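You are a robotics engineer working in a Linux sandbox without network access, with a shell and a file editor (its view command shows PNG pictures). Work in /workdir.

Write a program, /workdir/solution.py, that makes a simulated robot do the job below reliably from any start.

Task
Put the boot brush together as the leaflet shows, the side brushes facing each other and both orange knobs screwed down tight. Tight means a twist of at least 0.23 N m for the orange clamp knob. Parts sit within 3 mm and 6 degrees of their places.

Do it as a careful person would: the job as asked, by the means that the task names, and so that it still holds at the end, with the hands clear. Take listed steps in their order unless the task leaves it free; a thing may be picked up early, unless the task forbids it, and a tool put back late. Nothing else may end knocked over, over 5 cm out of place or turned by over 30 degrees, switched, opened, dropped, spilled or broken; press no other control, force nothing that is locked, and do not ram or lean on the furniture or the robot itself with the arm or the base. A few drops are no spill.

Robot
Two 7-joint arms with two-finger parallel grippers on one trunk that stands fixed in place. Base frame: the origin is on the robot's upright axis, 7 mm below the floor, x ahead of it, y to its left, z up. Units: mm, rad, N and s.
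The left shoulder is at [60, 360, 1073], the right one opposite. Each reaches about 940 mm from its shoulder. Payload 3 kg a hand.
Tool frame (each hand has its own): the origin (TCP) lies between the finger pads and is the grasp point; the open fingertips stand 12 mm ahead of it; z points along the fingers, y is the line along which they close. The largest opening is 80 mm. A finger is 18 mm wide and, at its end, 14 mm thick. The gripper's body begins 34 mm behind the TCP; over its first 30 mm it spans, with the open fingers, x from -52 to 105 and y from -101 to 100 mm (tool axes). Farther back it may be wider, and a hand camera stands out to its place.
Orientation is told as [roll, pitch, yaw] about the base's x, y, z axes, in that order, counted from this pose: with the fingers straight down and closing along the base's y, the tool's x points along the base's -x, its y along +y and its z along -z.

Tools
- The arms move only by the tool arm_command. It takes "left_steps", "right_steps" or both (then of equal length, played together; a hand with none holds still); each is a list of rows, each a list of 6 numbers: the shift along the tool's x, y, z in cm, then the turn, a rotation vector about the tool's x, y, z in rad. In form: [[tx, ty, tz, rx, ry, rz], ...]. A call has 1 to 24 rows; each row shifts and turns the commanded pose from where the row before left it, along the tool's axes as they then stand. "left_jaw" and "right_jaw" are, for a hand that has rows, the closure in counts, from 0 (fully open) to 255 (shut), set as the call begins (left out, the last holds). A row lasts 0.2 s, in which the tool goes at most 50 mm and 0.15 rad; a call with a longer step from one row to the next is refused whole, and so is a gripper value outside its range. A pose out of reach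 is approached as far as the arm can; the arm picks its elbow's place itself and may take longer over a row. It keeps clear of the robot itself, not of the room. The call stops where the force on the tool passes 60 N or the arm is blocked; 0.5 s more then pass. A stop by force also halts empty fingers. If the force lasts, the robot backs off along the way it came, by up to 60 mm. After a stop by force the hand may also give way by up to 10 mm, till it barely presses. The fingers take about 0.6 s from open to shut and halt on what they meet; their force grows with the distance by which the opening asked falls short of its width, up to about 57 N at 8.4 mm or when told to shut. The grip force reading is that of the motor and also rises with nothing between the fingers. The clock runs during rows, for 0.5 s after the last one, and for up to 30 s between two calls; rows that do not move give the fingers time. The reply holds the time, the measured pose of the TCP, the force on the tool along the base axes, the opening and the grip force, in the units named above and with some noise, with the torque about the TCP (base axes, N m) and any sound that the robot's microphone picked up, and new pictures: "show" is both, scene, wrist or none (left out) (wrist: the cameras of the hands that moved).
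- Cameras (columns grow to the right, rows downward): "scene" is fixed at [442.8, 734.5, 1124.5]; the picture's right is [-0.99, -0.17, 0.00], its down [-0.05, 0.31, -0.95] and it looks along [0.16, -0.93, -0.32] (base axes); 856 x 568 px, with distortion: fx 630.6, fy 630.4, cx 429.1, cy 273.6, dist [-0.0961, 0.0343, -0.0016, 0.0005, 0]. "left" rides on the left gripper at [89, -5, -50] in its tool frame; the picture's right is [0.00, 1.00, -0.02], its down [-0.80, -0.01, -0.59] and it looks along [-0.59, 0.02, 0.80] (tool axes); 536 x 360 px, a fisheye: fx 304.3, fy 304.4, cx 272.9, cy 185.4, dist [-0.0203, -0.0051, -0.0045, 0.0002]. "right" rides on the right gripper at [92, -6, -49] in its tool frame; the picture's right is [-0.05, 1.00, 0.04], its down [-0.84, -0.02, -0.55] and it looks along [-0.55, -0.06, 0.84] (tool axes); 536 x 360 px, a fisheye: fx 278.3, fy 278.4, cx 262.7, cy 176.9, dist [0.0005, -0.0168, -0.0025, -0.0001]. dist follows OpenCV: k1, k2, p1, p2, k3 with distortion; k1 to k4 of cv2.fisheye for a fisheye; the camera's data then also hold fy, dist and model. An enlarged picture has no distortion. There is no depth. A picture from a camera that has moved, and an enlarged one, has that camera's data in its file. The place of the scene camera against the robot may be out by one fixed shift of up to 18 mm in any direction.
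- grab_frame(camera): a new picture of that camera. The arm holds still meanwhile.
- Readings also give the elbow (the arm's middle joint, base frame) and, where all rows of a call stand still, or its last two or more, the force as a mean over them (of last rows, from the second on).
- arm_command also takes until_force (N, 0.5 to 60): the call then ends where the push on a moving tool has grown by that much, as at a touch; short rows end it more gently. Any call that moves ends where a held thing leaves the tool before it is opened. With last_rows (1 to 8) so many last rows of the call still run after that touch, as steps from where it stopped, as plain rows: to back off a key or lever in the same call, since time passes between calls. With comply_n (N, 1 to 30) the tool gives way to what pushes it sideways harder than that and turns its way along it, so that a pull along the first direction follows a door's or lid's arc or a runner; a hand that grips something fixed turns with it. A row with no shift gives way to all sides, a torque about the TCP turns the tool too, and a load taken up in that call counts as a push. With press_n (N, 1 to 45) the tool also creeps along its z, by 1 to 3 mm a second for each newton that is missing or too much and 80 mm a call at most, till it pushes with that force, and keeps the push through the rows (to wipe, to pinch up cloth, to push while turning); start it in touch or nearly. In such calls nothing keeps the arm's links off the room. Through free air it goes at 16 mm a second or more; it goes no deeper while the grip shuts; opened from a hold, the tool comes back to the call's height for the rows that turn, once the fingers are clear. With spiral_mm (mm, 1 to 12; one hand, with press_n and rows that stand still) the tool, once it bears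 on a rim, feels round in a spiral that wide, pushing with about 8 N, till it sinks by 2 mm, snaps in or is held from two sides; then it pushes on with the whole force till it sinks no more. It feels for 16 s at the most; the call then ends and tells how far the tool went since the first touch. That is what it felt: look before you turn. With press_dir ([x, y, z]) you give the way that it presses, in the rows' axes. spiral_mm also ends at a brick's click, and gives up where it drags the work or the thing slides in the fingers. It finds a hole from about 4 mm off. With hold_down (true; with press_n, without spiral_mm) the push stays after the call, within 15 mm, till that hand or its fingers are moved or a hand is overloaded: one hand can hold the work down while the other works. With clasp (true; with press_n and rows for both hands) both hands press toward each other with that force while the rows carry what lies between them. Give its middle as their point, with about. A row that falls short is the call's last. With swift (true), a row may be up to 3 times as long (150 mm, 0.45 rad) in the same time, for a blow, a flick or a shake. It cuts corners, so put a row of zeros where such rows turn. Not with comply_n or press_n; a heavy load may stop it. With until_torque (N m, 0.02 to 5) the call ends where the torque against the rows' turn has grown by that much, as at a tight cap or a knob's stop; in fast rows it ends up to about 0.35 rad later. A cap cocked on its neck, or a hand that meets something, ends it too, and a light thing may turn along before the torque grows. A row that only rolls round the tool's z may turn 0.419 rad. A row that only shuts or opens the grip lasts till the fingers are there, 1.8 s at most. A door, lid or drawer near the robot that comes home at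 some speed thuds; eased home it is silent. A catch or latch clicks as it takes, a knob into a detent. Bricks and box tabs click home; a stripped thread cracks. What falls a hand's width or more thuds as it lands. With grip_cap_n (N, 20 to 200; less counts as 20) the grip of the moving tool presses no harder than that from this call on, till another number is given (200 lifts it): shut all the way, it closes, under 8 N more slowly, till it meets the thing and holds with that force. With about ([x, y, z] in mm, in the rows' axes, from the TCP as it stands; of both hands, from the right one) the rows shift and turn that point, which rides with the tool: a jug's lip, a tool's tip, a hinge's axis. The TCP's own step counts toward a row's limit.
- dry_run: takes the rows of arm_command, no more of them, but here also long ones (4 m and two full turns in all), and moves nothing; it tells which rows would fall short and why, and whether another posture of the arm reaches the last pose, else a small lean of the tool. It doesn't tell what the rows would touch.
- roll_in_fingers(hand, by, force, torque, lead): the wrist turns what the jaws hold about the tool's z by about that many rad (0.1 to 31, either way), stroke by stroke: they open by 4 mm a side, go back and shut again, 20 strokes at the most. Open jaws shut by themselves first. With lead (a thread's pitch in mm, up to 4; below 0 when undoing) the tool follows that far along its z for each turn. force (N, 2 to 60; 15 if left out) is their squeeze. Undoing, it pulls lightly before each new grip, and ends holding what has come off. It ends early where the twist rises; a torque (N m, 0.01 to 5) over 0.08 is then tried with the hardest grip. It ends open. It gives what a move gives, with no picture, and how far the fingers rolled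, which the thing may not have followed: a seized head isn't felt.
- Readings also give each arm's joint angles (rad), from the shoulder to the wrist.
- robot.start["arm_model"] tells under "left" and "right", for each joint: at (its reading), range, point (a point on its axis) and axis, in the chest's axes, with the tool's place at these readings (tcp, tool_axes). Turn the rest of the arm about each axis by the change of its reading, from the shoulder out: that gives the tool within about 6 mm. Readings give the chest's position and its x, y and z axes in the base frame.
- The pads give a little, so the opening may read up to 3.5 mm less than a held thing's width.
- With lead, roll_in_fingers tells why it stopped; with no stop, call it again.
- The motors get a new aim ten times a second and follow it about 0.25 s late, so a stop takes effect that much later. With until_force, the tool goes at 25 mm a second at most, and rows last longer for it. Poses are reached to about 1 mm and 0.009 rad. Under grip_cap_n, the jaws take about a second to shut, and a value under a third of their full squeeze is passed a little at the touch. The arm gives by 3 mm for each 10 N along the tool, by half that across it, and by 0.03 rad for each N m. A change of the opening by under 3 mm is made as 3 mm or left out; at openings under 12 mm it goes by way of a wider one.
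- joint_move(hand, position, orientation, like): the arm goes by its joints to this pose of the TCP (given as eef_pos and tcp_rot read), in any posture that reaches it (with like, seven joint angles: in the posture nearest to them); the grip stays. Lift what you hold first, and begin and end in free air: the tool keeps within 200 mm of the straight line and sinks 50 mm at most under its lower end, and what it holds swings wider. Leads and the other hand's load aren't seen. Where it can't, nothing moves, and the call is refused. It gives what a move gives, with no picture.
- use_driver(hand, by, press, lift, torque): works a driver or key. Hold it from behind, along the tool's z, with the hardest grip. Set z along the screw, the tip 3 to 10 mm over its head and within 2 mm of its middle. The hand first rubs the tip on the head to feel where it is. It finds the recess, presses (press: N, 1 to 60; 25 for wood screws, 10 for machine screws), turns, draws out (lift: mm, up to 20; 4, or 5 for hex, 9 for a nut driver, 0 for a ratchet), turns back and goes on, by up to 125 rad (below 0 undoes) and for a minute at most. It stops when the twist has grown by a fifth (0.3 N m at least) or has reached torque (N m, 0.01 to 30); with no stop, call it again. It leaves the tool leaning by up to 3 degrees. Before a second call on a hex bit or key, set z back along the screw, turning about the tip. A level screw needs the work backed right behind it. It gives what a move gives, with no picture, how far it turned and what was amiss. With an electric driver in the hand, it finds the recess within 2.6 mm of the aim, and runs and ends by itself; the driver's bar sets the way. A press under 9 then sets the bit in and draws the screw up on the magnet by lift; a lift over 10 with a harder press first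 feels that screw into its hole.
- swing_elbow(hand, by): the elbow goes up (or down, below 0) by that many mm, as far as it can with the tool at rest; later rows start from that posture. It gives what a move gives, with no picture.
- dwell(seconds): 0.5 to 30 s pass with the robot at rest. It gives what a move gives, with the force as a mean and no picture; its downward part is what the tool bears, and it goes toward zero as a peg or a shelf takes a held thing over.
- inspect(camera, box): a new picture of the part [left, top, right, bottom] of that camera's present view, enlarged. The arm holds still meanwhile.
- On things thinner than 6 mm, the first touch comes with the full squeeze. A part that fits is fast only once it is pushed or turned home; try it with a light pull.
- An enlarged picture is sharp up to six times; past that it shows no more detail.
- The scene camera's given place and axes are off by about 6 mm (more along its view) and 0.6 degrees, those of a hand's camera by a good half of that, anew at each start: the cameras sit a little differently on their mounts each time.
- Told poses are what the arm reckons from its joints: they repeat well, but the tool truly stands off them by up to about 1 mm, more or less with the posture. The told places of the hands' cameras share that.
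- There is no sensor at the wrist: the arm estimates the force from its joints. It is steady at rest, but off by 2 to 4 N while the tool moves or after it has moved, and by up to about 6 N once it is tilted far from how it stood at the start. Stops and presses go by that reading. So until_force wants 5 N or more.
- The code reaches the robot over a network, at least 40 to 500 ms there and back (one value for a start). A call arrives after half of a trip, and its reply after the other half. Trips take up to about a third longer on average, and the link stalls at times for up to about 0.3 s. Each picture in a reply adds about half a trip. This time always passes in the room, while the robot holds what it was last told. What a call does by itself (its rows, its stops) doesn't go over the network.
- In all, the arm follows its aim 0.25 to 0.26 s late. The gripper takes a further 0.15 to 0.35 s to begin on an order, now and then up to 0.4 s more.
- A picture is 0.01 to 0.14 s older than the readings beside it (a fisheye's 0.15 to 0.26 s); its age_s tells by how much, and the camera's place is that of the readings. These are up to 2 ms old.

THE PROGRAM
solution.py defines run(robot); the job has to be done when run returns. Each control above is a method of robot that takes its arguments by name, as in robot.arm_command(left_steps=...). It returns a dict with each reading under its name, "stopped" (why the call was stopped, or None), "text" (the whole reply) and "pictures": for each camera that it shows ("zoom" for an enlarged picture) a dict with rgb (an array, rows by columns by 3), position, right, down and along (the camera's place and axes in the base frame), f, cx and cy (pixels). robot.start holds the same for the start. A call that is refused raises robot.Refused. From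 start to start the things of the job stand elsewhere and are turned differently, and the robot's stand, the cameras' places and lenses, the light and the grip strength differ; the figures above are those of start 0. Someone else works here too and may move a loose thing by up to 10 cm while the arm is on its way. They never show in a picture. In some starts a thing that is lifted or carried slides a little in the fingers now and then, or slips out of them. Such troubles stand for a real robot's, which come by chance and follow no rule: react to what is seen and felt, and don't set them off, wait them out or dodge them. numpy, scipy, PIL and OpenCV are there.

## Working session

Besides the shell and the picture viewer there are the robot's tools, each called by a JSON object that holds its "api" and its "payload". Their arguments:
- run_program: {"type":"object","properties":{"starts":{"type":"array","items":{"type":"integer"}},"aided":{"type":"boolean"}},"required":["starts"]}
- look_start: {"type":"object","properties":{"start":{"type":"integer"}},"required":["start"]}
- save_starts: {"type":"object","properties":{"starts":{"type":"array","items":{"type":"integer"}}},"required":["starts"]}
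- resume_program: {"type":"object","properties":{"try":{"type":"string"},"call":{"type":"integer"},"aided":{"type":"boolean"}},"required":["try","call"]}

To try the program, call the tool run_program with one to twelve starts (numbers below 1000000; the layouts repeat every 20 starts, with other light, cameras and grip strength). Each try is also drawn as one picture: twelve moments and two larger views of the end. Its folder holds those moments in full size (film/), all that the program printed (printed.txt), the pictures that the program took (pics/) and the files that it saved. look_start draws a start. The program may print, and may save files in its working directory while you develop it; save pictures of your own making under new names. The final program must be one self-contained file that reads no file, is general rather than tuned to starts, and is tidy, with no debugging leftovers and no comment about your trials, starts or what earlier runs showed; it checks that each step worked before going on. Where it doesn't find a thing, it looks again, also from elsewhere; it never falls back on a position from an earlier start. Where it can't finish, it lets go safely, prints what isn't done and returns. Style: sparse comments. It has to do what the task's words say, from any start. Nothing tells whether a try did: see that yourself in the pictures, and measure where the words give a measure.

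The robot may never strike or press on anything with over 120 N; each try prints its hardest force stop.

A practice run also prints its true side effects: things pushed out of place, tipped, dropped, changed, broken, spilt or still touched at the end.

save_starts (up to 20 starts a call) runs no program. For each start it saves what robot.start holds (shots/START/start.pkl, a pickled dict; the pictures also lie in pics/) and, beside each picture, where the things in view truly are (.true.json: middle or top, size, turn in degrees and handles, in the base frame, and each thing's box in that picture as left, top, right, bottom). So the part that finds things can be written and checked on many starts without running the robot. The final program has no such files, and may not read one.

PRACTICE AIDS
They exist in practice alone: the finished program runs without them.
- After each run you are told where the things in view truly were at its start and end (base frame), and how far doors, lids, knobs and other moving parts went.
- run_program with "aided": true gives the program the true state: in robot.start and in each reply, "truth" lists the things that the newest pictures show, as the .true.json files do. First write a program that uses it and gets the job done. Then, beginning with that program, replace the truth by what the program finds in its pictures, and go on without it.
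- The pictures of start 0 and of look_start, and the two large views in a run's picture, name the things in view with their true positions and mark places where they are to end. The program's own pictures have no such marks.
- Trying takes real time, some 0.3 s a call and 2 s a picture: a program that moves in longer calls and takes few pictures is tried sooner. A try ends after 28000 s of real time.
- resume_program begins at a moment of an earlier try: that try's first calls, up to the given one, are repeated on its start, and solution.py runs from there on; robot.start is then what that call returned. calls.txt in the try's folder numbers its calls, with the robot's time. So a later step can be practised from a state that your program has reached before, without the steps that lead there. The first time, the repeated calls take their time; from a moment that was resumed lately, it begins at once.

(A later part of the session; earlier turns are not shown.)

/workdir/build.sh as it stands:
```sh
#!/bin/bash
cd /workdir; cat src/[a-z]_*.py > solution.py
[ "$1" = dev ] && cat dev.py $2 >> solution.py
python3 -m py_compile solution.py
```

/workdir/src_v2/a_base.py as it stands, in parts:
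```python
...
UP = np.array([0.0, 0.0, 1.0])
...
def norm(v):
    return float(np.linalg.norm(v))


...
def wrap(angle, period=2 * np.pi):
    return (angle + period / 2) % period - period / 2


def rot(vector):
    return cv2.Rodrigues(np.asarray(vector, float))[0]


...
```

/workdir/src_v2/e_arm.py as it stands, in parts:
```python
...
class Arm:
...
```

View /workdir/runs/049_start400/film.png

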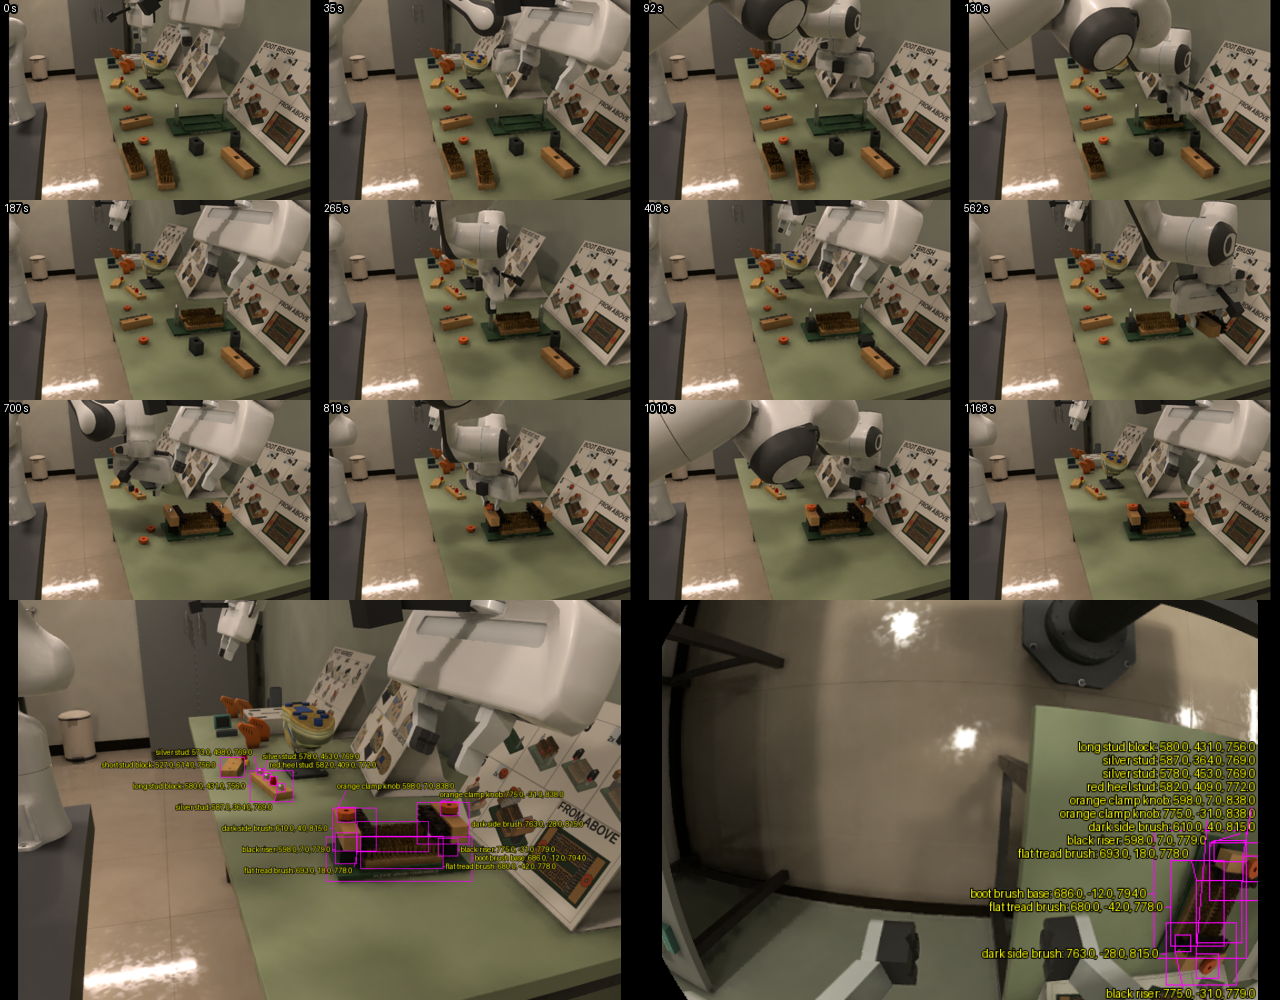

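{"api": "run_program", "payload": {"starts": [412,413,414,415,416,417,418,419,420,435,447,453]}}

```text
start 412: the program ran to its end; ended at 1193 s after 584 calls; force stops 0; side effects: none; picture: runs/050_start412/film.png
truly, at the start (base frame, mm): boot brush base middle [672.0, 97.0, 788.0], turned -68.0 degrees; flat tread brush middle [635.0, 387.0, 761.0], turned -46.0 degrees; black riser middle [812.0, 139.0, 762.0], turned -2.0 degrees; dark side brush middle [492.0, 337.0, 757.0], turned 178.0 degrees; flat tread brush middle [640.0, -98.0, 761.0], turned -57.0 degrees; black riser middle [789.0, -186.0, 762.0], turned -135.0 degrees; dark side brush middle [484.0, -127.0, 757.0], turned -140.0 degrees; orange clamp knob middle [666.0, 259.0, 750.0], turned -45.0 degrees; orange clamp knob middle [748.0, -90.0, 750.0], turned 95.0 degrees; silver stud middle [555.0, 494.0, 764.0], turned -70.0 degrees; red heel stud middle [539.0, 537.0, 767.0], turned -70.0 degrees; long stud block middle [532.0, 558.0, 751.0], turned -70.0 degrees; silver stud middle [524.0, 579.0, 764.0], turned -70.0 degrees; silver stud middle [509.0, 621.0, 764.0], turned -70.0 degrees
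truly, at the end (base frame, mm): boot brush base middle [674.0, 97.0, 788.0], turned -68.0 degrees; flat tread brush middle [702.0, 108.0, 772.0], turned 112.0 degrees; black riser middle [708.0, 15.0, 773.0], turned -68.0 degrees; dark side brush middle [645.0, 167.0, 808.0], turned -68.0 degrees; flat tread brush middle [645.0, 85.0, 772.0], turned -68.0 degrees; black riser middle [641.0, 179.0, 773.0], turned 112.0 degrees; dark side brush middle [702.0, 26.0, 808.0], turned 112.0 degrees; orange clamp knob middle [640.0, 178.0, 831.0], turned -175.0 degrees; orange clamp knob middle [707.0, 15.0, 831.0], turned -152.0 degrees; silver stud middle [555.0, 494.0, 764.0], turned -70.0 degrees; red heel stud middle [539.0, 537.0, 767.0], turned -70.0 degrees; silver stud middle [524.0, 579.0, 764.0], turned -70.0 degrees; long stud block middle [532.0, 558.0, 751.0], turned -70.0 degrees; silver stud middle [509.0, 621.0, 764.0], turned -70.0 degrees
truly, parts that move: light switch rocker turns from -7 (shut) to 7 (open) degrees: 7 at the start, 7 to 7 on the way, 7 at the end
Looking again: the riser slipped out of the fingers
Looking again: the fingers did not close on the riser
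Looking again: the side brush slipped out of the fingers
Looking again: the fingers did not close on the knob

start 413: the program ran to its end; ended at 976 s after 482 calls; force stops 0; side effects: none; picture: runs/050_start413/film.png
truly, at the start (base frame, mm): boot brush base middle [691.0, 9.0, 796.0], turned -124.0 degrees; flat tread brush middle [762.0, 230.0, 767.0], turned 179.0 degrees; black riser middle [561.0, 299.0, 768.0], turned -65.0 degrees; dark side brush middle [513.0, 127.0, 763.0], turned 76.0 degrees; flat tread brush middle [512.0, -70.0, 767.0], turned -44.0 degrees; black riser middle [539.0, -218.0, 768.0], turned -62.0 degrees; dark side brush middle [725.0, -226.0, 763.0], turned 7.0 degrees; orange clamp knob middle [632.0, 242.0, 756.0], turned -98.0 degrees; orange clamp knob middle [448.0, -180.0, 756.0], turned 150.0 degrees; silver stud middle [523.0, 422.0, 770.0], turned -148.0 degrees; red heel stud middle [561.0, 446.0, 772.0], turned -148.0 degrees; silver stud middle [599.0, 470.0, 770.0], turned -148.0 degrees; long stud block middle [580.0, 458.0, 756.0], turned -148.0 degrees; silver stud middle [637.0, 494.0, 770.0], turned -148.0 degrees
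truly, at the end (base frame, mm): boot brush base middle [693.0, 9.0, 796.0], turned -124.0 degrees; flat tread brush middle [666.0, 28.0, 779.0], turned -124.0 degrees; black riser middle [745.0, 86.0, 780.0], turned 56.0 degrees; dark side brush middle [738.0, 76.0, 817.0], turned -124.0 degrees; flat tread brush middle [720.0, -9.0, 779.0], turned 56.0 degrees; black riser middle [640.0, -68.0, 780.0], turned -125.0 degrees; dark side brush middle [647.0, -58.0, 817.0], turned 56.0 degrees; orange clamp knob middle [745.0, 86.0, 841.0], turned 45.0 degrees; orange clamp knob middle [640.0, -68.0, 841.0], turned -6.0 degrees; silver stud middle [523.0, 422.0, 770.0], turned -148.0 degrees; red heel stud middle [561.0, 446.0, 772.0], turned -148.0 degrees; silver stud middle [599.0, 470.0, 770.0], turned -148.0 degrees; long stud block middle [580.0, 458.0, 756.0], turned -148.0 degrees; silver stud middle [637.0, 494.0, 770.0], turned -148.0 degrees
Looking again: the base is not in sight
Looking again: the side brush slipped out of the fingers

start 414: the program ran to its end; ended at 862 s after 450 calls; force stops 0; side effects: none; picture: runs/050_start414/film.png
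truly, at the start (base frame, mm): boot brush base middle [571.0, 5.0, 792.0], turned -100.0 degrees; flat tread brush middle [636.0, -228.0, 763.0], turned 9.0 degrees; black riser middle [689.0, 65.0, 765.0], turned 75.0 degrees; dark side brush middle [442.0, -194.0, 759.0], turned 7.0 degrees; flat tread brush middle [561.0, 250.0, 763.0], turned -5.0 degrees; black riser middle [514.0, -214.0, 765.0], turned -105.0 degrees; dark side brush middle [394.0, 74.0, 759.0], turned -133.0 degrees; orange clamp knob middle [453.0, -63.0, 752.0], turned 76.0 degrees; orange clamp knob middle [709.0, -42.0, 752.0], turned 122.0 degrees; silver stud middle [468.0, 379.0, 766.0], turned -88.0 degrees; red heel stud middle [466.0, 424.0, 769.0], turned -88.0 degrees; silver stud middle [465.0, 469.0, 766.0], turned -88.0 degrees; long stud block middle [465.0, 447.0, 753.0], turned -88.0 degrees; silver stud middle [463.0, 514.0, 766.0], turned -88.0 degrees; boot brush leaflet middle [868.0, -75.0, 877.0], turned -90.0 degrees
truly, at the end (base frame, mm): boot brush base middle [572.0, 4.0, 792.0], turned -101.0 degrees; flat tread brush middle [540.0, 10.0, 775.0], turned -101.0 degrees; black riser middle [555.0, -87.0, 776.0], turned 79.0 degrees; dark side brush middle [587.0, 81.0, 813.0], turned -100.0 degrees; flat tread brush middle [603.0, -2.0, 775.0], turned -101.0 degrees; black riser middle [589.0, 94.0, 776.0], turned -101.0 degrees; dark side brush middle [557.0, -75.0, 813.0], turned 79.0 degrees; orange clamp knob middle [589.0, 94.0, 836.0], turned -79.0 degrees; orange clamp knob middle [555.0, -87.0, 836.0], turned 149.0 degrees; red heel stud middle [466.0, 424.0, 769.0], turned -88.0 degrees; silver stud middle [468.0, 379.0, 766.0], turned -88.0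 degrees; long stud block middle [465.0, 447.0, 753.0], turned -88.0 degrees

start 415: the program ran to its end; ended at 888 s after 430 calls; force stops 0; side effects: none; picture: runs/050_start415/film.png
truly, at the start (base frame, mm): boot brush base middle [768.0, -138.0, 791.0], turned 100.0 degrees; flat tread brush middle [570.0, 12.0, 762.0], turned -87.0 degrees; black riser middle [861.0, 49.0, 764.0], turned 0.0 degrees; dark side brush middle [721.0, 60.0, 758.0], turned -147.0 degrees; flat tread brush middle [565.0, -190.0, 762.0], turned 2.0 degrees; black riser middle [487.0, -309.0, 764.0], turned -96.0 degrees; dark side brush middle [761.0, -355.0, 758.0], turned 150.0 degrees; orange clamp knob middle [623.0, 131.0, 751.0], turned 147.0 degrees; orange clamp knob middle [502.0, -386.0, 751.0], turned -163.0 degrees; silver stud middle [588.0, 205.0, 765.0], turned -129.0 degrees; red heel stud middle [616.0, 239.0, 767.0], turned -129.0 degrees; silver stud middle [645.0, 274.0, 765.0], turned -129.0 degrees; long stud block middle [630.0, 257.0, 751.0], turned -129.0 degrees; silver stud middle [673.0, 309.0, 765.0], turned -129.0 degrees
truly, at the end (base frame, mm): boot brush base middle [768.0, -138.0, 791.0], turned 100.0 degrees; flat tread brush middle [801.0, -132.0, 774.0], turned -80.0 degrees; black riser middle [784.0, -230.0, 775.0], turned 101.0 degrees; dark side brush middle [755.0, -58.0, 812.0], turned -80.0 degrees; flat tread brush middle [736.0, -143.0, 774.0], turned 100.0 degrees; black riser middle [753.0, -45.0, 775.0], turned -80.0 degrees; dark side brush middle [782.0, -217.0, 812.0], turned 100.0 degrees; orange clamp knob middle [784.0, -230.0, 837.0], turned 87.0 degrees; orange clamp knob middle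 [753.0, -45.0, 837.0], turned -138.0 degrees; silver stud middle [645.0, 274.0, 765.0], turned -129.0 degrees; silver stud middle [673.0, 309.0, 765.0], turned -129.0 degrees; red heel stud middle [616.0, 239.0, 767.0], turned -129.0 degrees; short stud block middle [674.0, 497.0, 751.0], turned -86.0 degrees; long stud block middle [630.0, 257.0, 751.0], turned -129.0 degrees; silver stud middle [588.0, 205.0, 765.0], turned -129.0 degrees

start 416: the program ran to its end; ended at 870 s after 407 calls; force stops 1, the hardest at 65 N; side effects: none; picture: runs/050_start416/film.png
truly, at the start (base frame, mm): boot brush base middle [675.0, -22.0, 784.0], turned 97.0 degrees; flat tread brush middle [767.0, 217.0, 757.0], turned 15.0 degrees; black riser middle [504.0, 39.0, 758.0], turned -151.0 degrees; dark side brush middle [576.0, 181.0, 753.0], turned -119.0 degrees; flat tread brush middle [717.0, -222.0, 757.0], turned 47.0 degrees; black riser middle [542.0, -255.0, 758.0], turned -104.0 degrees; dark side brush middle [491.0, -169.0, 753.0], turned -2.0 degrees; orange clamp knob middle [558.0, 287.0, 746.0], turned -116.0 degrees; orange clamp knob middle [823.0, -122.0, 746.0], turned -57.0 degrees; silver stud middle [474.0, 376.0, 760.0], turned -134.0 degrees; red heel stud middle [506.0, 408.0, 763.0], turned -134.0 degrees; silver stud middle [537.0, 440.0, 760.0], turned -134.0 degrees; long stud block middle [522.0, 424.0, 747.0], turned -134.0 degrees; silver stud middle [569.0, 472.0, 760.0], turned -134.0 degrees
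truly, at the end (base frame, mm): boot brush base middle [675.0, -22.0, 784.0], turned 97.0 degrees; flat tread brush middle [644.0, -26.0, 768.0], turned -83.0 degrees; black riser middle [686.0, -110.0, 769.0], turned -84.0 degrees; dark side brush middle [665.0, 54.0, 804.0], turned -84.0 degrees; flat tread brush middle [705.0, -18.0, 768.0], turned 97.0 degrees; black riser middle [664.0, 67.0, 769.0], turned -84.0 degrees; dark side brush middle [685.0, -98.0, 804.0], turned 97.0 degrees; orange clamp knob middle [664.0, 66.0, 827.0], turned -89.0 degrees; orange clamp knob middle [686.0, -110.0, 827.0], turned -71.0 degrees; red heel stud middle [506.0, 408.0, 763.0], turned -134.0 degrees; silver stud middle [474.0, 376.0, 760.0], turned -134.0 degrees; silver stud middle [537.0, 440.0, 760.0], turned -134.0 degrees; silver stud middle [569.0, 472.0, 760.0], turned -134.0 degrees; long stud block middle [522.0, 424.0, 747.0], turned -134.0 degrees; short stud block middle [579.0, 694.0, 760.0], turned -106.0 degrees
truly, parts that move: light switch rocker turns from -7 (shut) to 7 (open) degrees: 7 at the start, 7 to 7 on the way, 7 at the end

start 417: the program ran to its end; ended at 907 s after 414 calls; force stops 0; side effects: none; picture: runs/050_start417/film.png
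truly, at the start (base frame, mm): boot brush base middle [614.0, -78.0, 790.0], turned -69.0 degrees; flat tread brush middle [614.0, 187.0, 762.0], turned -59.0 degrees; black riser middle [798.0, 47.0, 763.0], turned -104.0 degrees; dark side brush middle [746.0, -237.0, 758.0], turned 136.0 degrees; flat tread brush middle [744.0, 173.0, 762.0], turned 14.0 degrees; black riser middle [652.0, -281.0, 763.0], turned -129.0 degrees; dark side brush middle [847.0, -211.0, 758.0], turned -171.0 degrees; orange clamp knob middle [494.0, -118.0, 751.0], turned 68.0 degrees; orange clamp knob middle [561.0, -264.0, 751.0], turned -100.0 degrees; silver stud middle [566.0, 341.0, 766.0], turned -68.0 degrees; red heel stud middle [549.0, 382.0, 768.0], turned -68.0 degrees; long stud block middle [540.0, 403.0, 752.0], turned -68.0 degrees; silver stud middle [532.0, 424.0, 766.0], turned -68.0 degrees
truly, at the end (base frame, mm): boot brush base middle [619.0, -73.0, 790.0], turned -70.0 degrees; flat tread brush middle [648.0, -62.0, 773.0], turned -70.0 degrees; black riser middle [648.0, -157.0, 775.0], turned -70.0 degrees; dark side brush middle [593.0, -1.0, 810.0], turned -70.0 degrees; flat tread brush middle [589.0, -84.0, 773.0], turned -70.0 degrees; black riser middle [589.0, 10.0, 775.0], turned -70.0 degrees; dark side brush middle [645.0, -146.0, 810.0], turned 109.0 degrees; orange clamp knob middle [648.0, -157.0, 833.0], turned 168.0 degrees; orange clamp knob middle [589.0, 10.0, 833.0], turned -51.0 degrees; silver stud middle [532.0, 424.0, 766.0], turned -68.0 degrees; silver stud middle [515.0, 466.0, 766.0], turned -68.0 degrees; red heel stud middle [549.0, 382.0, 768.0], turned -68.0 degrees; long stud block middle [540.0, 403.0, 752.0],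 turned -68.0 degrees; silver stud middle [566.0, 341.0, 766.0], turned -68.0 degrees

start 418: the program ran to its end; ended at 809 s after 402 calls; force stops 0; side effects: none; picture: runs/050_start418/film.png
truly, at the start (base frame, mm): boot brush base middle [672.0, -2.0, 778.0], turned -170.0 degrees; flat tread brush middle [509.0, 89.0, 750.0], turned -104.0 degrees; black riser middle [609.0, 122.0, 751.0], turned -101.0 degrees; dark side brush middle [745.0, 147.0, 746.0], turned 72.0 degrees; flat tread brush middle [446.0, -64.0, 750.0], turned -101.0 degrees; black riser middle [612.0, -250.0, 751.0], turned -23.0 degrees; dark side brush middle [662.0, -154.0, 746.0], turned 88.0 degrees; orange clamp knob middle [512.0, 200.0, 739.0], turned -147.0 degrees; orange clamp knob middle [543.0, -174.0, 739.0], turned 173.0 degrees; silver stud middle [554.0, 397.0, 753.0], turned -94.0 degrees; red heel stud middle [557.0, 442.0, 755.0], turned -94.0 degrees; long stud block middle [559.0, 464.0, 740.0], turned -94.0 degrees; silver stud middle [560.0, 487.0, 753.0], turned -94.0 degrees; silver stud middle [563.0, 532.0, 753.0], turned -94.0 degrees
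truly, at the end (base frame, mm): boot brush base middle [673.0, -1.0, 778.0], turned -171.0 degrees; flat tread brush middle [678.0, -33.0, 761.0], turned -171.0 degrees; black riser middle [762.0, 14.0, 763.0], turned -170.0 degrees; dark side brush middle [596.0, -15.0, 799.0], turned 9.0 degrees; flat tread brush middle [668.0, 30.0, 761.0], turned -170.0 degrees; black riser middle [584.0, -16.0, 763.0], turned -171.0 degrees; dark side brush middle [751.0, 12.0, 799.0], turned -171.0 degrees; orange clamp knob middle [763.0, 14.0, 822.0], turned 168.0 degrees; orange clamp knob middle [584.0, -16.0, 822.0], turned -54.0 degrees; red heel stud middle [557.0, 442.0, 755.0], turned -94.0 degrees; silver stud middle [554.0, 397.0, 753.0], turned -94.0 degrees; silver stud middle [560.0, 487.0, 753.0], turned -94.0 degrees; long stud block middle [559.0, 464.0, 740.0], turned -94.0 degrees; silver stud middle [563.0, 532.0, 753.0], turned -94.0 degrees; short stud block middle [558.0, 682.0, 740.0], turned -95.0 degrees

start 419: the program ran to its end; ended at 1008 s after 494 calls; force stops 0; side effects: none; picture: runs/050_start419/film.png
truly, at the start (base frame, mm): boot brush base middle [588.0, 92.0, 782.0], turned -95.0 degrees; flat tread brush middle [412.0, 167.0, 753.0], turned -43.0 degrees; black riser middle [414.0, 288.0, 754.0], turned 17.0 degrees; dark side brush middle [602.0, -120.0, 749.0], turned -7.0 degrees; flat tread brush middle [634.0, 317.0, 753.0], turned 173.0 degrees; black riser middle [385.0, -107.0, 754.0], turned -27.0 degrees; dark side brush middle [421.0, 27.0, 749.0], turned -30.0 degrees; orange clamp knob middle [506.0, 300.0, 741.0], turned 36.0 degrees; orange clamp knob middle [459.0, -139.0, 741.0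], turned -15.0 degrees; silver stud middle [459.0, 406.0, 755.0], turned -93.0 degrees; red heel stud middle [461.0, 451.0, 758.0], turned -93.0 degrees; silver stud middle [463.0, 495.0, 755.0], turned -93.0 degrees; long stud block middle [462.0, 473.0, 742.0], turned -93.0 degrees; silver stud middle [466.0, 540.0, 755.0], turned -93.0 degrees
truly, at the end (base frame, mm): boot brush base middle [587.0, 93.0, 782.0], turned -95.0 degrees; flat tread brush middle [619.0, 90.0, 765.0], turned 85.0 degrees; black riser middle [595.0, 186.0, 766.0], turned -96.0 degrees; dark side brush middle [579.0, 13.0, 803.0], turned 85.0 degrees; flat tread brush middle [554.0, 96.0, 765.0], turned -95.0 degrees; black riser middle [578.0, 0.0, 766.0], turned 84.0 degrees; dark side brush middle [594.0, 174.0, 803.0], turned -95.0 degrees; orange clamp knob middle [578.0, 0.0, 827.0], turned -131.0 degrees; orange clamp knob middle [595.0, 187.0, 827.0], turned 92.0 degrees; red heel stud middle [461.0, 451.0, 758.0], turned -93.0 degrees; silver stud middle [459.0, 406.0, 755.0], turned -93.0 degrees; silver stud middle [463.0, 495.0, 755.0], turned -93.0 degrees; long stud block middle [462.0, 473.0, 742.0], turned -93.0 degrees; silver stud middle [466.0, 540.0, 755.0], turned -93.0 degrees
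truly, parts that move: light switch rocker turns from -7 (shut) to 7 (open) degrees: 7 at the start, 7 to 7 on the way, 7 at the end
Looking again: the tread brush slipped out of the fingers
Looking again: the left arm fell short of its goal

start 420: the program ran to its end; ended at 837 s after 423 calls; force stops 0; side effects: none; picture: runs/050_start420/film.png
truly, at the start (base frame, mm): boot brush base middle [710.0, 14.0, 794.0], turned -10.0 degrees; flat tread brush middle [418.0, -134.0, 766.0], turned 88.0 degrees; black riser middle [612.0, -140.0, 768.0], turned -179.0 degrees; dark side brush middle [492.0, 99.0, 762.0], turned 97.0 degrees; flat tread brush middle [483.0, -203.0, 766.0], turned 76.0 degrees; black riser middle [747.0, -145.0, 768.0], turned -32.0 degrees; dark side brush middle [692.0, -247.0, 762.0], turned -1.0 degrees; orange clamp knob middle [497.0, 247.0, 755.0], turned -51.0 degrees; orange clamp knob middle [481.0, -33.0, 755.0], turned -58.0 degrees; silver stud middle [587.0, 364.0, 769.0], turned -84.0 degrees; red heel stud middle [582.0, 409.0, 772.0], turned -84.0 degrees; long stud block middle [580.0, 431.0, 756.0], turned -84.0 degrees
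truly, at the end (base frame, mm): boot brush base middle [681.0, -4.0, 794.0], turned -7.0 degrees; flat tread brush middle [677.0, -35.0, 778.0], turned 173.0 degrees; black riser middle [591.0, 6.0, 779.0], turned -12.0 degrees; dark side brush middle [758.0, -13.0, 815.0], turned 173.0 degrees; flat tread brush middle [684.0, 27.0, 778.0], turned 174.0 degrees; black riser middle [770.0, -14.0, 779.0], turned -6.0 degrees; dark side brush middle [603.0, 4.0, 815.0], turned -11.0 degrees; orange clamp knob middle [591.0, 6.0, 838.0], turned -93.0 degrees; orange clamp knob middle [770.0, -14.0, 838.0], turned 56.0 degrees; red heel stud middle [582.0, 409.0, 772.0], turned -84.0 degrees; silver stud middle [587.0, 364.0, 769.0], turned -84.0 degrees; long stud block middle [580.0, 431.0, 756.0], turned -84.0 degrees
Looking again: the tread brush slipped out of the fingers

start 435: the program ran to its end; ended at 981 s after 482 calls; force stops 0; side effects: none; picture: runs/050_start435/film.png
truly, at the start (base frame, mm): boot brush base middle [768.0, -138.0, 791.0], turned 100.0 degrees; flat tread brush middle [570.0, 12.0, 762.0], turned -87.0 degrees; black riser middle [861.0, 49.0, 764.0], turned 0.0 degrees; dark side brush middle [721.0, 60.0, 758.0], turned -147.0 degrees; flat tread brush middle [565.0, -190.0, 762.0], turned 2.0 degrees; black riser middle [487.0, -309.0, 764.0], turned -96.0 degrees; dark side brush middle [761.0, -355.0, 758.0], turned 150.0 degrees; orange clamp knob middle [623.0, 131.0, 751.0], turned 147.0 degrees; orange clamp knob middle [502.0, -386.0, 751.0], turned -163.0 degrees; silver stud middle [588.0, 205.0, 765.0], turned -129.0 degrees; red heel stud middle [616.0, 239.0, 767.0], turned -129.0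 degrees; long stud block middle [630.0, 257.0, 751.0], turned -129.0 degrees; silver stud middle [645.0, 274.0, 765.0], turned -129.0 degrees
truly, at the end (base frame, mm): boot brush base middle [770.0, -136.0, 791.0], turned 99.0 degrees; flat tread brush middle [803.0, -130.0, 774.0], turned -81.0 degrees; black riser middle [785.0, -228.0, 775.0], turned 99.0 degrees; dark side brush middle [757.0, -56.0, 812.0], turned -81.0 degrees; flat tread brush middle [738.0, -141.0, 774.0], turned 99.0 degrees; black riser middle [755.0, -43.0, 775.0], turned 97.0 degrees; dark side brush middle [783.0, -216.0, 812.0], turned 99.0 degrees; orange clamp knob middle [785.0, -228.0, 837.0], turned 136.0 degrees; orange clamp knob middle [755.0, -43.0, 837.0], turned -135.0 degrees; red heel stud middle [616.0, 239.0, 767.0], turned -129.0 degrees; silver stud middle [645.0, 274.0, 765.0], turned -129.0 degrees; silver stud middle [673.0, 309.0, 765.0], turned -129.0 degrees; silver stud middle [588.0, 205.0, 765.0], turned -129.0 degrees; long stud block middle [630.0, 257.0, 751.0], turned -129.0 degrees; short stud block middle [674.0, 497.0, 751.0], turned -86.0 degrees
Looking again: the riser slipped out of the fingers
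Looking again: the side brush slipped out of the fingers

start 447: the program ran to its end; ended at 860 s after 430 calls; force stops 0; side effects: none; picture: runs/050_start447/film.png
truly, at the start (base frame, mm): boot brush base middle [676.0, -72.0, 789.0], turned 81.0 degrees; flat tread brush middle [496.0, 64.0, 762.0], turned -94.0 degrees; black riser middle [419.0, 0.0, 763.0], turned 25.0 degrees; dark side brush middle [520.0, -230.0, 758.0], turned -176.0 degrees; flat tread brush middle [657.0, 178.0, 762.0], turned 88.0 degrees; black riser middle [462.0, -104.0, 763.0], turned -64.0 degrees; dark side brush middle [428.0, -271.0, 758.0], turned 153.0 degrees; orange clamp knob middle [544.0, 193.0, 751.0], turned -165.0 degrees; orange clamp knob middle [646.0, -224.0, 751.0], turned 167.0 degrees; silver stud middle [509.0, 243.0, 765.0], turned -51.0 degrees; red heel stud middle [480.0, 278.0, 768.0], turned -51.0 degrees; silver stud middle [452.0, 313.0, 765.0], turned -51.0 degrees; long stud block middle [466.0, 295.0, 752.0], turned -51.0 degrees; silver stud middle [424.0, 348.0, 765.0], turned -51.0 degrees
truly, at the end (base frame, mm): boot brush base middle [687.0, -73.0, 789.0], turned 75.0 degrees; flat tread brush middle [717.0, -81.0, 773.0], turned -105.0 degrees; black riser middle [664.0, -157.0, 774.0], turned 75.0 degrees; dark side brush middle [667.0, -146.0, 809.0], turned 75.0 degrees; flat tread brush middle [657.0, -65.0, 773.0], turned 75.0 degrees; black riser middle [709.0, 13.0, 774.0], turned -105.0 degrees; dark side brush middle [706.0, 1.0, 809.0], turned -105.0 degrees; orange clamp knob middle [710.0, 13.0, 832.0], turned -137.0 degrees; orange clamp knob middle [663.0, -158.0, 832.0], turned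 -93.0 degrees; silver stud middle [424.0, 348.0, 765.0], turned -51.0 degrees; silver stud middle [452.0, 313.0, 765.0], turned -51.0 degrees; red heel stud middle [480.0, 278.0, 768.0], turned -51.0 degrees; long stud block middle [466.0, 295.0, 752.0], turned -51.0 degrees; silver stud middle [509.0, 243.0, 765.0], turned -51.0 degrees

start 453: the program ran to its end; ended at 974 s after 446 calls; force stops 0; side effects: none; picture: runs/050_start453/film.png
truly, at the start (base frame, mm): boot brush base middle [691.0, 9.0, 796.0], turned -124.0 degrees; flat tread brush middle [762.0, 230.0, 767.0], turned 179.0 degrees; black riser middle [561.0, 299.0, 768.0], turned -65.0 degrees; dark side brush middle [513.0, 127.0, 763.0], turned 76.0 degrees; flat tread brush middle [512.0, -70.0, 767.0], turned -44.0 degrees; black riser middle [539.0, -218.0, 768.0], turned -62.0 degrees; dark side brush middle [725.0, -226.0, 763.0], turned 7.0 degrees; orange clamp knob middle [632.0, 242.0, 756.0], turned -98.0 degrees; orange clamp knob middle [448.0, -180.0, 756.0], turned 150.0 degrees; silver stud middle [523.0, 422.0, 770.0], turned -148.0 degrees; red heel stud middle [561.0, 446.0, 772.0], turned -148.0 degrees; long stud block middle [580.0, 458.0, 756.0], turned -148.0 degrees; silver stud middle [599.0, 470.0, 770.0], turned -148.0 degrees; silver stud middle [637.0, 494.0, 770.0], turned -148.0 degrees
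truly, at the end (base frame, mm): boot brush base middle [692.0, 12.0, 796.0], turned -126.0 degrees; flat tread brush middle [718.0, -7.0, 779.0], turned -126.0 degrees; black riser middle [748.0, 87.0, 780.0], turned -127.0 degrees; dark side brush middle [740.0, 76.0, 817.0], turned -126.0 degrees; flat tread brush middle [666.0, 32.0, 779.0], turned 54.0 degrees; black riser middle [637.0, -63.0, 780.0], turned -127.0 degrees; dark side brush middle [645.0, -53.0, 817.0], turned 53.0 degrees; orange clamp knob middle [747.0, 87.0, 841.0], turned 92.0 degrees; orange clamp knob middle [637.0, -63.0, 841.0], turned -10.0 degrees; silver stud middle [523.0, 422.0, 770.0], turned -148.0 degrees; red heel stud middle [561.0, 446.0, 772.0], turned -148.0 degrees; silver stud middle [599.0, 470.0, 770.0], turned -148.0 degrees; long stud block middle [580.0, 458.0, 756.0], turned -148.0 degrees; silver stud middle [637.0, 494.0, 770.0], turned -148.0 degrees
Looking again: the tread brush is not where it was
```

```bash
cd /workdir && cat src/a_base.py; sed -n 76,200p src/b_shapes.py
```

```text
"""Assembles the boot brush: tread brushes, risers, side brushes, then the two clamp knobs."""
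import itertools

import cv2
import numpy as np
from scipy import ndimage
from scipy.optimize import least_squares
from scipy.spatial.transform import Rotation

UP = np.array([0.0, 0.0, 1.0])
DOWN = np.diag([-1.0, 1.0, -1.0])
FINGERTIP, SHUT_FINGERTIP = 12.0, 13.4


class Failed(Exception):
    """A step did not work; it may be tried again."""


# ---------------------------------------------------------------- geometry

def norm(v):
    return float(np.linalg.norm(v))


def unit(v):
    return v / (np.linalg.norm(v, axis=-1, keepdims=True) + 1e-12)


def wrap(angle, period=2 * np.pi):
    return (angle + period / 2) % period - period / 2


def rot(vector):
    return cv2.Rodrigues(np.asarray(vector, float))[0]


def rotvec(matrix):
    return Rotation.from_matrix(matrix[:3, :3]).as_rotvec()


def frame(position=(0, 0, 0), axes=np.eye(3)):
    pose = np.eye(4)
    pose[:3, :3], pose[:3, 3] = axes, position
    return pose


def flat(x, y, z, yaw=0.0):
    return frame((x, y, z), rot(UP * yaw))


def inverse(pose):
    return frame(-pose[:3, :3].T @ pose[:3, 3], pose[:3, :3].T)


def apply(pose, points):
    return np.asarray(points, float) @ pose[:3, :3].T + pose[:3, 3]


def raised(pose, height):
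    return frame(UP * height) @ pose


def at_height(pose, z):
    return raised(pose, z - pose[2, 3])


def nudge(step):
    return frame(step[:3], rot(step[3:6]))


def step_of(pose):
    return np.r_[pose[:3, 3], rotvec(pose)]


def yaw_of(pose):
    return np.arctan2(pose[1, 0], pose[0, 0])


def tilt_of(pose):
    return np.arccos(np.clip(pose[2, 2], -1, 1))


def swing(start, end):
    """The shortest turn from one direction to another, as a rotation vector."""
    axis = np.cross(start, end)
    return unit(axis) * np.arctan2(norm(axis), start @ end)


def tool_pose(position, yaw=0.0, pitch=0.0, roll=0.0):
    return frame(position, Rotation.from_euler("xyz", [roll, pitch, yaw]).as_matrix() @ DOWN)


def lean_and_yaw(pose):
    """Splits a tool's orientation into its lean from straight down and its turn about itself."""
    lean = swing(-UP, pose[:3, 2])
    return lean, yaw_of(rot(-lean) @ pose[:3, :3] @ DOWN)


def lean_of(pose):
    return np.pi - tilt_of(pose)


def backed_off(pose, height):
    """The tool's pose drawn up by that height in the plane of its pads."""
    way = UP - pose[2, 1] * pose[:3, 1]
    return frame(way * height / way[2]) @ pose



    def at(self, pose, scale=None):
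        return Part(self.kind, pose, scale or self.scale, self.riders)

    @property
    def centre(self):
        return apply(self.pose, (self.low + self.high) / 2)

    @property
    def top(self):
        """The normal, in the part's own axes, of the face that lies uppermost."""
        return self.faces[(self.faces @ self.pose[2, :3]).argmax()]

    @property
    def upright(self):
        return self.top[2] > 0.5

    @property
    def foot(self):
        return -self.extent(-UP)

    def boxes(self, margin=0.0):
        return [(self.pose, s.low * self.scale - margin, s.high * self.scale + margin) for s in self.solids]

    def surface(self):
        return np.concatenate([apply(pose, shell(low, high, 8)) for pose, low, high in self.boxes()])

    def corners(self):
        return [apply(self.pose, s.corners * self.scale) for s in self.solids]

    def extent(self, direction):
        return max((c @ direction).max() + s.bevel * self.scale for c, s in zip(self.corners(), self.solids))

    def resting(self, x, y, z):
        """The part with its middle over x, y and its lowest point at z."""
        return self.at(frame(np.array([x, y, z]) - [*self.centre[:2], self.foot]) @ self.pose)

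    def posed(self, centre, axes):
        return self.at(frame(centre, axes) @ frame(-(self.low + self.high) / 2))

    def turned(self, vector):
        return self.posed(self.centre, rot(vector) @ self.pose[:3, :3])

    def levelled(self, top=None):
        return self.turned(swing(self.pose[:3, :3] @ (self.top if top is None else top), UP))

    def lookalikes(self):
        """The poses that share this one's outline, each named the way up that is nearest to upright."""
        parts = [self, self.turned(self.pose[:3, 0] * np.pi / 2)] if self.kind == "riser" else [self]
        return [p.turned(p.pose[:3, 0] * np.pi) if p.kind in REVERSIBLE and p.pose[2, 2] < 0 else p for p in parts]


def hand_boxes(pose, width):
    """Fingertips, finger roots, body, camera and the housing opposite the camera."""
    w = width / 2
    limits = [((-9, w, -9), (9, w + 15, FINGERTIP)), ((-9, -w - 15, -9), (9, -w, FINGERTIP)),
              ((-10, w + 6, -19), (10, w + 21, -9)), ((-10, -w - 21, -19), (10, -w - 6, -9)),
              ((-11, w + 10, -35), (11, w + 27, -19)), ((-11, -w - 27, -35), (11, -w - 10, -19)),
              ((-24, -102, -60), (24, 102, -34)), ((-32, -103, -110), (32, 103, -60)),
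              ((72, -22, -95), (116, 18, -50)), ((-55, -25, -95), (-24, 25, -48))]
    return [(pose, np.array(low, float), np.array(high, float)) for low, high in limits]


def first_hit(eye, points, box, margin=0.0):
    """At what share of the way from the eye to each point the box begins; infinite where it is missed."""
    pose, low, high = box
    back = inverse(pose)
    origin = apply(back, eye)
    rays = apply(back, points) - origin + 1e-9
    a, b = (low - margin - origin) / rays, (high + margin - origin) / rays
    enter, leave = np.minimum(a, b).max(-1), np.maximum(a, b).min(-1)
    return np.where((enter < leave) & (enter > 0), enter, np.inf)


def screened(eye, points, boxes, margin):
    hidden = np.zeros(len(points), bool)
    for box in boxes:
        hidden |= first_hit(eye, points, box, margin) < 1
    return hidden


def box_distance(points, boxes):
    nearest = np.full(len(points), np.inf)
    for pose, low, high in boxes:
        local = apply(inverse(pose), points)
        beyond = np.maximum(low - local, local - high)
        distance = np.linalg.norm(np.maximum(beyond, 0), axis=1) + np.minimum(beyond.max(1), 0)
        nearest = np.minimum(nearest, distance)
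    return nearest


def clearance(boxes, points):
    """The gap, up to 50 mm, between the points and boxes that share one pose."""
    local = apply(inverse(boxes[0][0]), points)
    low, high = np.min([box[1] for box in boxes], axis=0), np.max([box[2] for box in boxes], axis=0)
    near = ((local > low - 50) & (local < high + 50)).all(1)
    return box_distance(points[near], boxes).min(initial=50.0)


# The wrist joint may stand anywhere on a circle behind the hand.
WRIST_BACK, WRIST_OUT, WRIST_RADIUS = 207.0, 88.0, 60.0


def hand_clearance(pose, width, points):
    x, y, z = apply(inverse(pose), points).T
    wrist = np.hypot(np.maximum(np.hypot(x, y) - WRIST_OUT, 0), z + WRIST_BACK) - WRIST_RADIUS
    return wrist.min(initial=clearance(hand_boxes(pose, width), points))


def hand_foot(pose, width):
    """The height of the lowest point of hand and wrist."""
    up = pose[2, :3]
    wrist = -WRIST_BACK * up[2] - WRIST_OUT * norm(up[:2]) - WRIST_RADIUS
    return pose[2, 3] + min(wrist, *(np.minimum(low * up, high * up).sum() for _, low, high in hand_boxes(pose, width)))
```

```bash
cd /workdir
cat > e17.py <<'E'

_look = Arm.look
def _lk(self):
    v = _look(self); T = _S['truth']
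    b = [t for t in T if 'brush base' in t['name']]
    if b:
        b = b[0]; out = []
        for t in T:
            if ('riser' in t['name'] or 'side brush' in t['name']) and norm(np.array(t['centre'][:2]) - b['centre'][:2]) < 100:
                out.append('%s%+d:%.1f' % (t['name'].split()[1][0], np.sign((np.array(t['centre']) - b['centre']) @ rot(UP * np.radians(b['yaw']))[:, 0]), wrap(t['yaw'] - b['yaw'], 180)))
        _S['log']('YAWS', b['yaw'], sorted(out))
    return v
Arm.look = _lk
E
./build.sh dev e17.py; ls runs/050_start420/pics | grep png | tr '\n' ' '
```

```text
000_left.png 000_right.png 000_scene.png 001_right.png 002_left.png 006_right.png 008_right.png 010_right.png 013_right.png 015_left.png 018_left.png 020_left.png 022_left.png 025_left.png 027_left.png 030_left.png 036_right.png 038_right.png 041_right.png 052_right.png 058_right.png 076_right.png 078_right.png 081_right.png 083_right.png 085_left.png 088_left.png 090_left.png 092_left.png 095_right.png 098_right.png 103_right.png 108_right.png 119_right.png 127_right.png 129_right.png 134_right.png 144_right.png 152_right.png 154_right.png 160_left.png 175_left.png 177_left.png 183_right.png 194_right.png 202_right.png 204_right.png 209_right.png 218_right.png 229_right.png 231_right.png 236_right.png 246_right.png 254_right.png 256_right.png 261_right.png 270_right.png 284_right.png 286_right.png 292_left.png 301_left.png 377_left.png 379_left.png 384_right.png 395_right.png 469_right.png 472_right.png 
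```

{"api": "run_program", "payload": {"starts": [420,416,413], "aided": true}}

```text
start 420: the program ran to its end; ended at 1107 s after 561 calls; force stops 0; side effects: none; picture: runs/051_start420/film.png
truly, at the start (base frame, mm): boot brush base middle [710.0, 14.0, 794.0], turned -10.0 degrees; flat tread brush middle [418.0, -134.0, 766.0], turned 88.0 degrees; black riser middle [612.0, -140.0, 768.0], turned -179.0 degrees; dark side brush middle [492.0, 99.0, 762.0], turned 97.0 degrees; flat tread brush middle [483.0, -203.0, 766.0], turned 76.0 degrees; black riser middle [747.0, -145.0, 768.0], turned -32.0 degrees; dark side brush middle [692.0, -247.0, 762.0], turned -1.0 degrees; orange clamp knob middle [497.0, 247.0, 755.0], turned -51.0 degrees; orange clamp knob middle [481.0, -33.0, 755.0], turned -58.0 degrees; silver stud middle [587.0, 364.0, 769.0], turned -84.0 degrees; red heel stud middle [582.0, 409.0, 772.0], turned -84.0 degrees; long stud block middle [580.0, 431.0, 756.0], turned -84.0 degrees
truly, at the end (base frame, mm): boot brush base middle [680.0, -7.0, 794.0], turned -8.0 degrees; flat tread brush middle [676.0, -38.0, 778.0], turned 172.0 degrees; black riser middle [591.0, 5.0, 779.0], turned -12.0 degrees; dark side brush middle [757.0, -17.0, 815.0], turned 168.0 degrees; flat tread brush middle [684.0, 24.0, 778.0], turned -8.0 degrees; black riser middle [770.0, -20.0, 779.0], turned -12.0 degrees; dark side brush middle [603.0, 2.0, 815.0], turned -13.0 degrees; orange clamp knob middle [591.0, 5.0, 838.0], turned -89.0 degrees; orange clamp knob middle [769.0, -20.0, 838.0], turned 50.0 degrees; red heel stud middle [582.0, 409.0, 772.0], turned -84.0 degrees; silver stud middle [587.0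, 364.0, 769.0], turned -84.0 degrees; long stud block middle [580.0, 431.0, 756.0], turned -84.0 degrees
3 the tread brush slipped out of the fingers; the side brush slipped out of the fingers

start 416: the program ran to its end; ended at 893 s after 422 calls; force stops 0; side effects: none; picture: runs/051_start416/film.png
truly, at the start (base frame, mm): boot brush base middle [675.0, -22.0, 784.0], turned 97.0 degrees; flat tread brush middle [767.0, 217.0, 757.0], turned 15.0 degrees; black riser middle [504.0, 39.0, 758.0], turned -151.0 degrees; dark side brush middle [576.0, 181.0, 753.0], turned -119.0 degrees; flat tread brush middle [717.0, -222.0, 757.0], turned 47.0 degrees; black riser middle [542.0, -255.0, 758.0], turned -104.0 degrees; dark side brush middle [491.0, -169.0, 753.0], turned -2.0 degrees; orange clamp knob middle [558.0, 287.0, 746.0], turned -116.0 degrees; orange clamp knob middle [823.0, -122.0, 746.0], turned -57.0 degrees; silver stud middle [474.0, 376.0, 760.0], turned -134.0 degrees; red heel stud middle [506.0, 408.0, 763.0], turned -134.0 degrees; silver stud middle [537.0, 440.0, 760.0], turned -134.0 degrees; long stud block middle [522.0, 424.0, 747.0], turned -134.0 degrees; silver stud middle [569.0, 472.0, 760.0], turned -134.0 degrees
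truly, at the end (base frame, mm): boot brush base middle [675.0, -22.0, 784.0], turned 97.0 degrees; flat tread brush middle [644.0, -26.0, 768.0], turned -83.0 degrees; black riser middle [687.0, -110.0, 769.0], turned -83.0 degrees; dark side brush middle [666.0, 54.0, 804.0], turned -83.0 degrees; flat tread brush middle [706.0, -18.0, 768.0], turned 97.0 degrees; black riser middle [664.0, 66.0, 769.0], turned -83.0 degrees; dark side brush middle [685.0, -98.0, 804.0], turned 97.0 degrees; orange clamp knob middle [664.0, 66.0, 827.0], turned -110.0 degrees; orange clamp knob middle [686.0, -110.0, 827.0], turned -58.0 degrees; red heel stud middle [506.0, 408.0, 763.0], turned -134.0 degrees; silver stud middle [474.0, 376.0, 760.0], turned -134.0 degrees; silver stud middle [537.0, 440.0, 760.0], turned -134.0 degrees; silver stud middle [569.0, 472.0, 760.0], turned -134.0 degrees; long stud block middle [522.0, 424.0, 747.0], turned -134.0 degrees; short stud block middle [579.0, 694.0, 760.0], turned -106.0 degrees
truly, parts that move: light switch rocker turns from -7 (shut) to 7 (open) degrees: 7 at the start, 7 to 7 on the way, 7 at the end
0

start 413: the program ran to its end; ended at 815 s after 404 calls; force stops 0; side effects: none; picture: runs/051_start413/film.png
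truly, at the start (base frame, mm): boot brush base middle [691.0, 9.0, 796.0], turned -124.0 degrees; flat tread brush middle [762.0, 230.0, 767.0], turned 179.0 degrees; black riser middle [561.0, 299.0, 768.0], turned -65.0 degrees; dark side brush middle [513.0, 127.0, 763.0], turned 76.0 degrees; flat tread brush middle [512.0, -70.0, 767.0], turned -44.0 degrees; black riser middle [539.0, -218.0, 768.0], turned -62.0 degrees; dark side brush middle [725.0, -226.0, 763.0], turned 7.0 degrees; orange clamp knob middle [632.0, 242.0, 756.0], turned -98.0 degrees; orange clamp knob middle [448.0, -180.0, 756.0], turned 150.0 degrees; silver stud middle [523.0, 422.0, 770.0], turned -148.0 degrees; red heel stud middle [561.0, 446.0, 772.0], turned -148.0 degrees; silver stud middle [599.0, 470.0, 770.0], turned -148.0 degrees; long stud block middle [580.0, 458.0, 756.0], turned -148.0 degrees; silver stud middle [637.0, 494.0, 770.0], turned -148.0 degrees
truly, at the end (base frame, mm): boot brush base middle [692.0, 11.0, 796.0], turned -125.0 degrees; flat tread brush middle [665.0, 29.0, 779.0], turned -125.0 degrees; black riser middle [746.0, 87.0, 780.0], turned 55.0 degrees; dark side brush middle [738.0, 76.0, 817.0], turned -125.0 degrees; flat tread brush middle [719.0, -8.0, 779.0], turned 55.0 degrees; black riser middle [638.0, -66.0, 780.0], turned -125.0 degrees; dark side brush middle [646.0, -56.0, 817.0], turned 55.0 degrees; orange clamp knob middle [746.0, 87.0, 841.0], turned 90.0 degrees; orange clamp knob middle [638.0, -65.0, 841.0], turned 0.0 degrees; silver stud middle [523.0, 422.0, 770.0], turned -148.0 degrees; red heel stud middle [561.0, 446.0, 772.0], turned -148.0 degrees; silver stud middle [599.0, 470.0, 770.0], turned -148.0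 degrees; long stud block middle [580.0, 458.0, 756.0], turned -148.0 degrees; silver stud middle [637.0, 494.0, 770.0], turned -148.0 degrees
1 the base is not in sight
```

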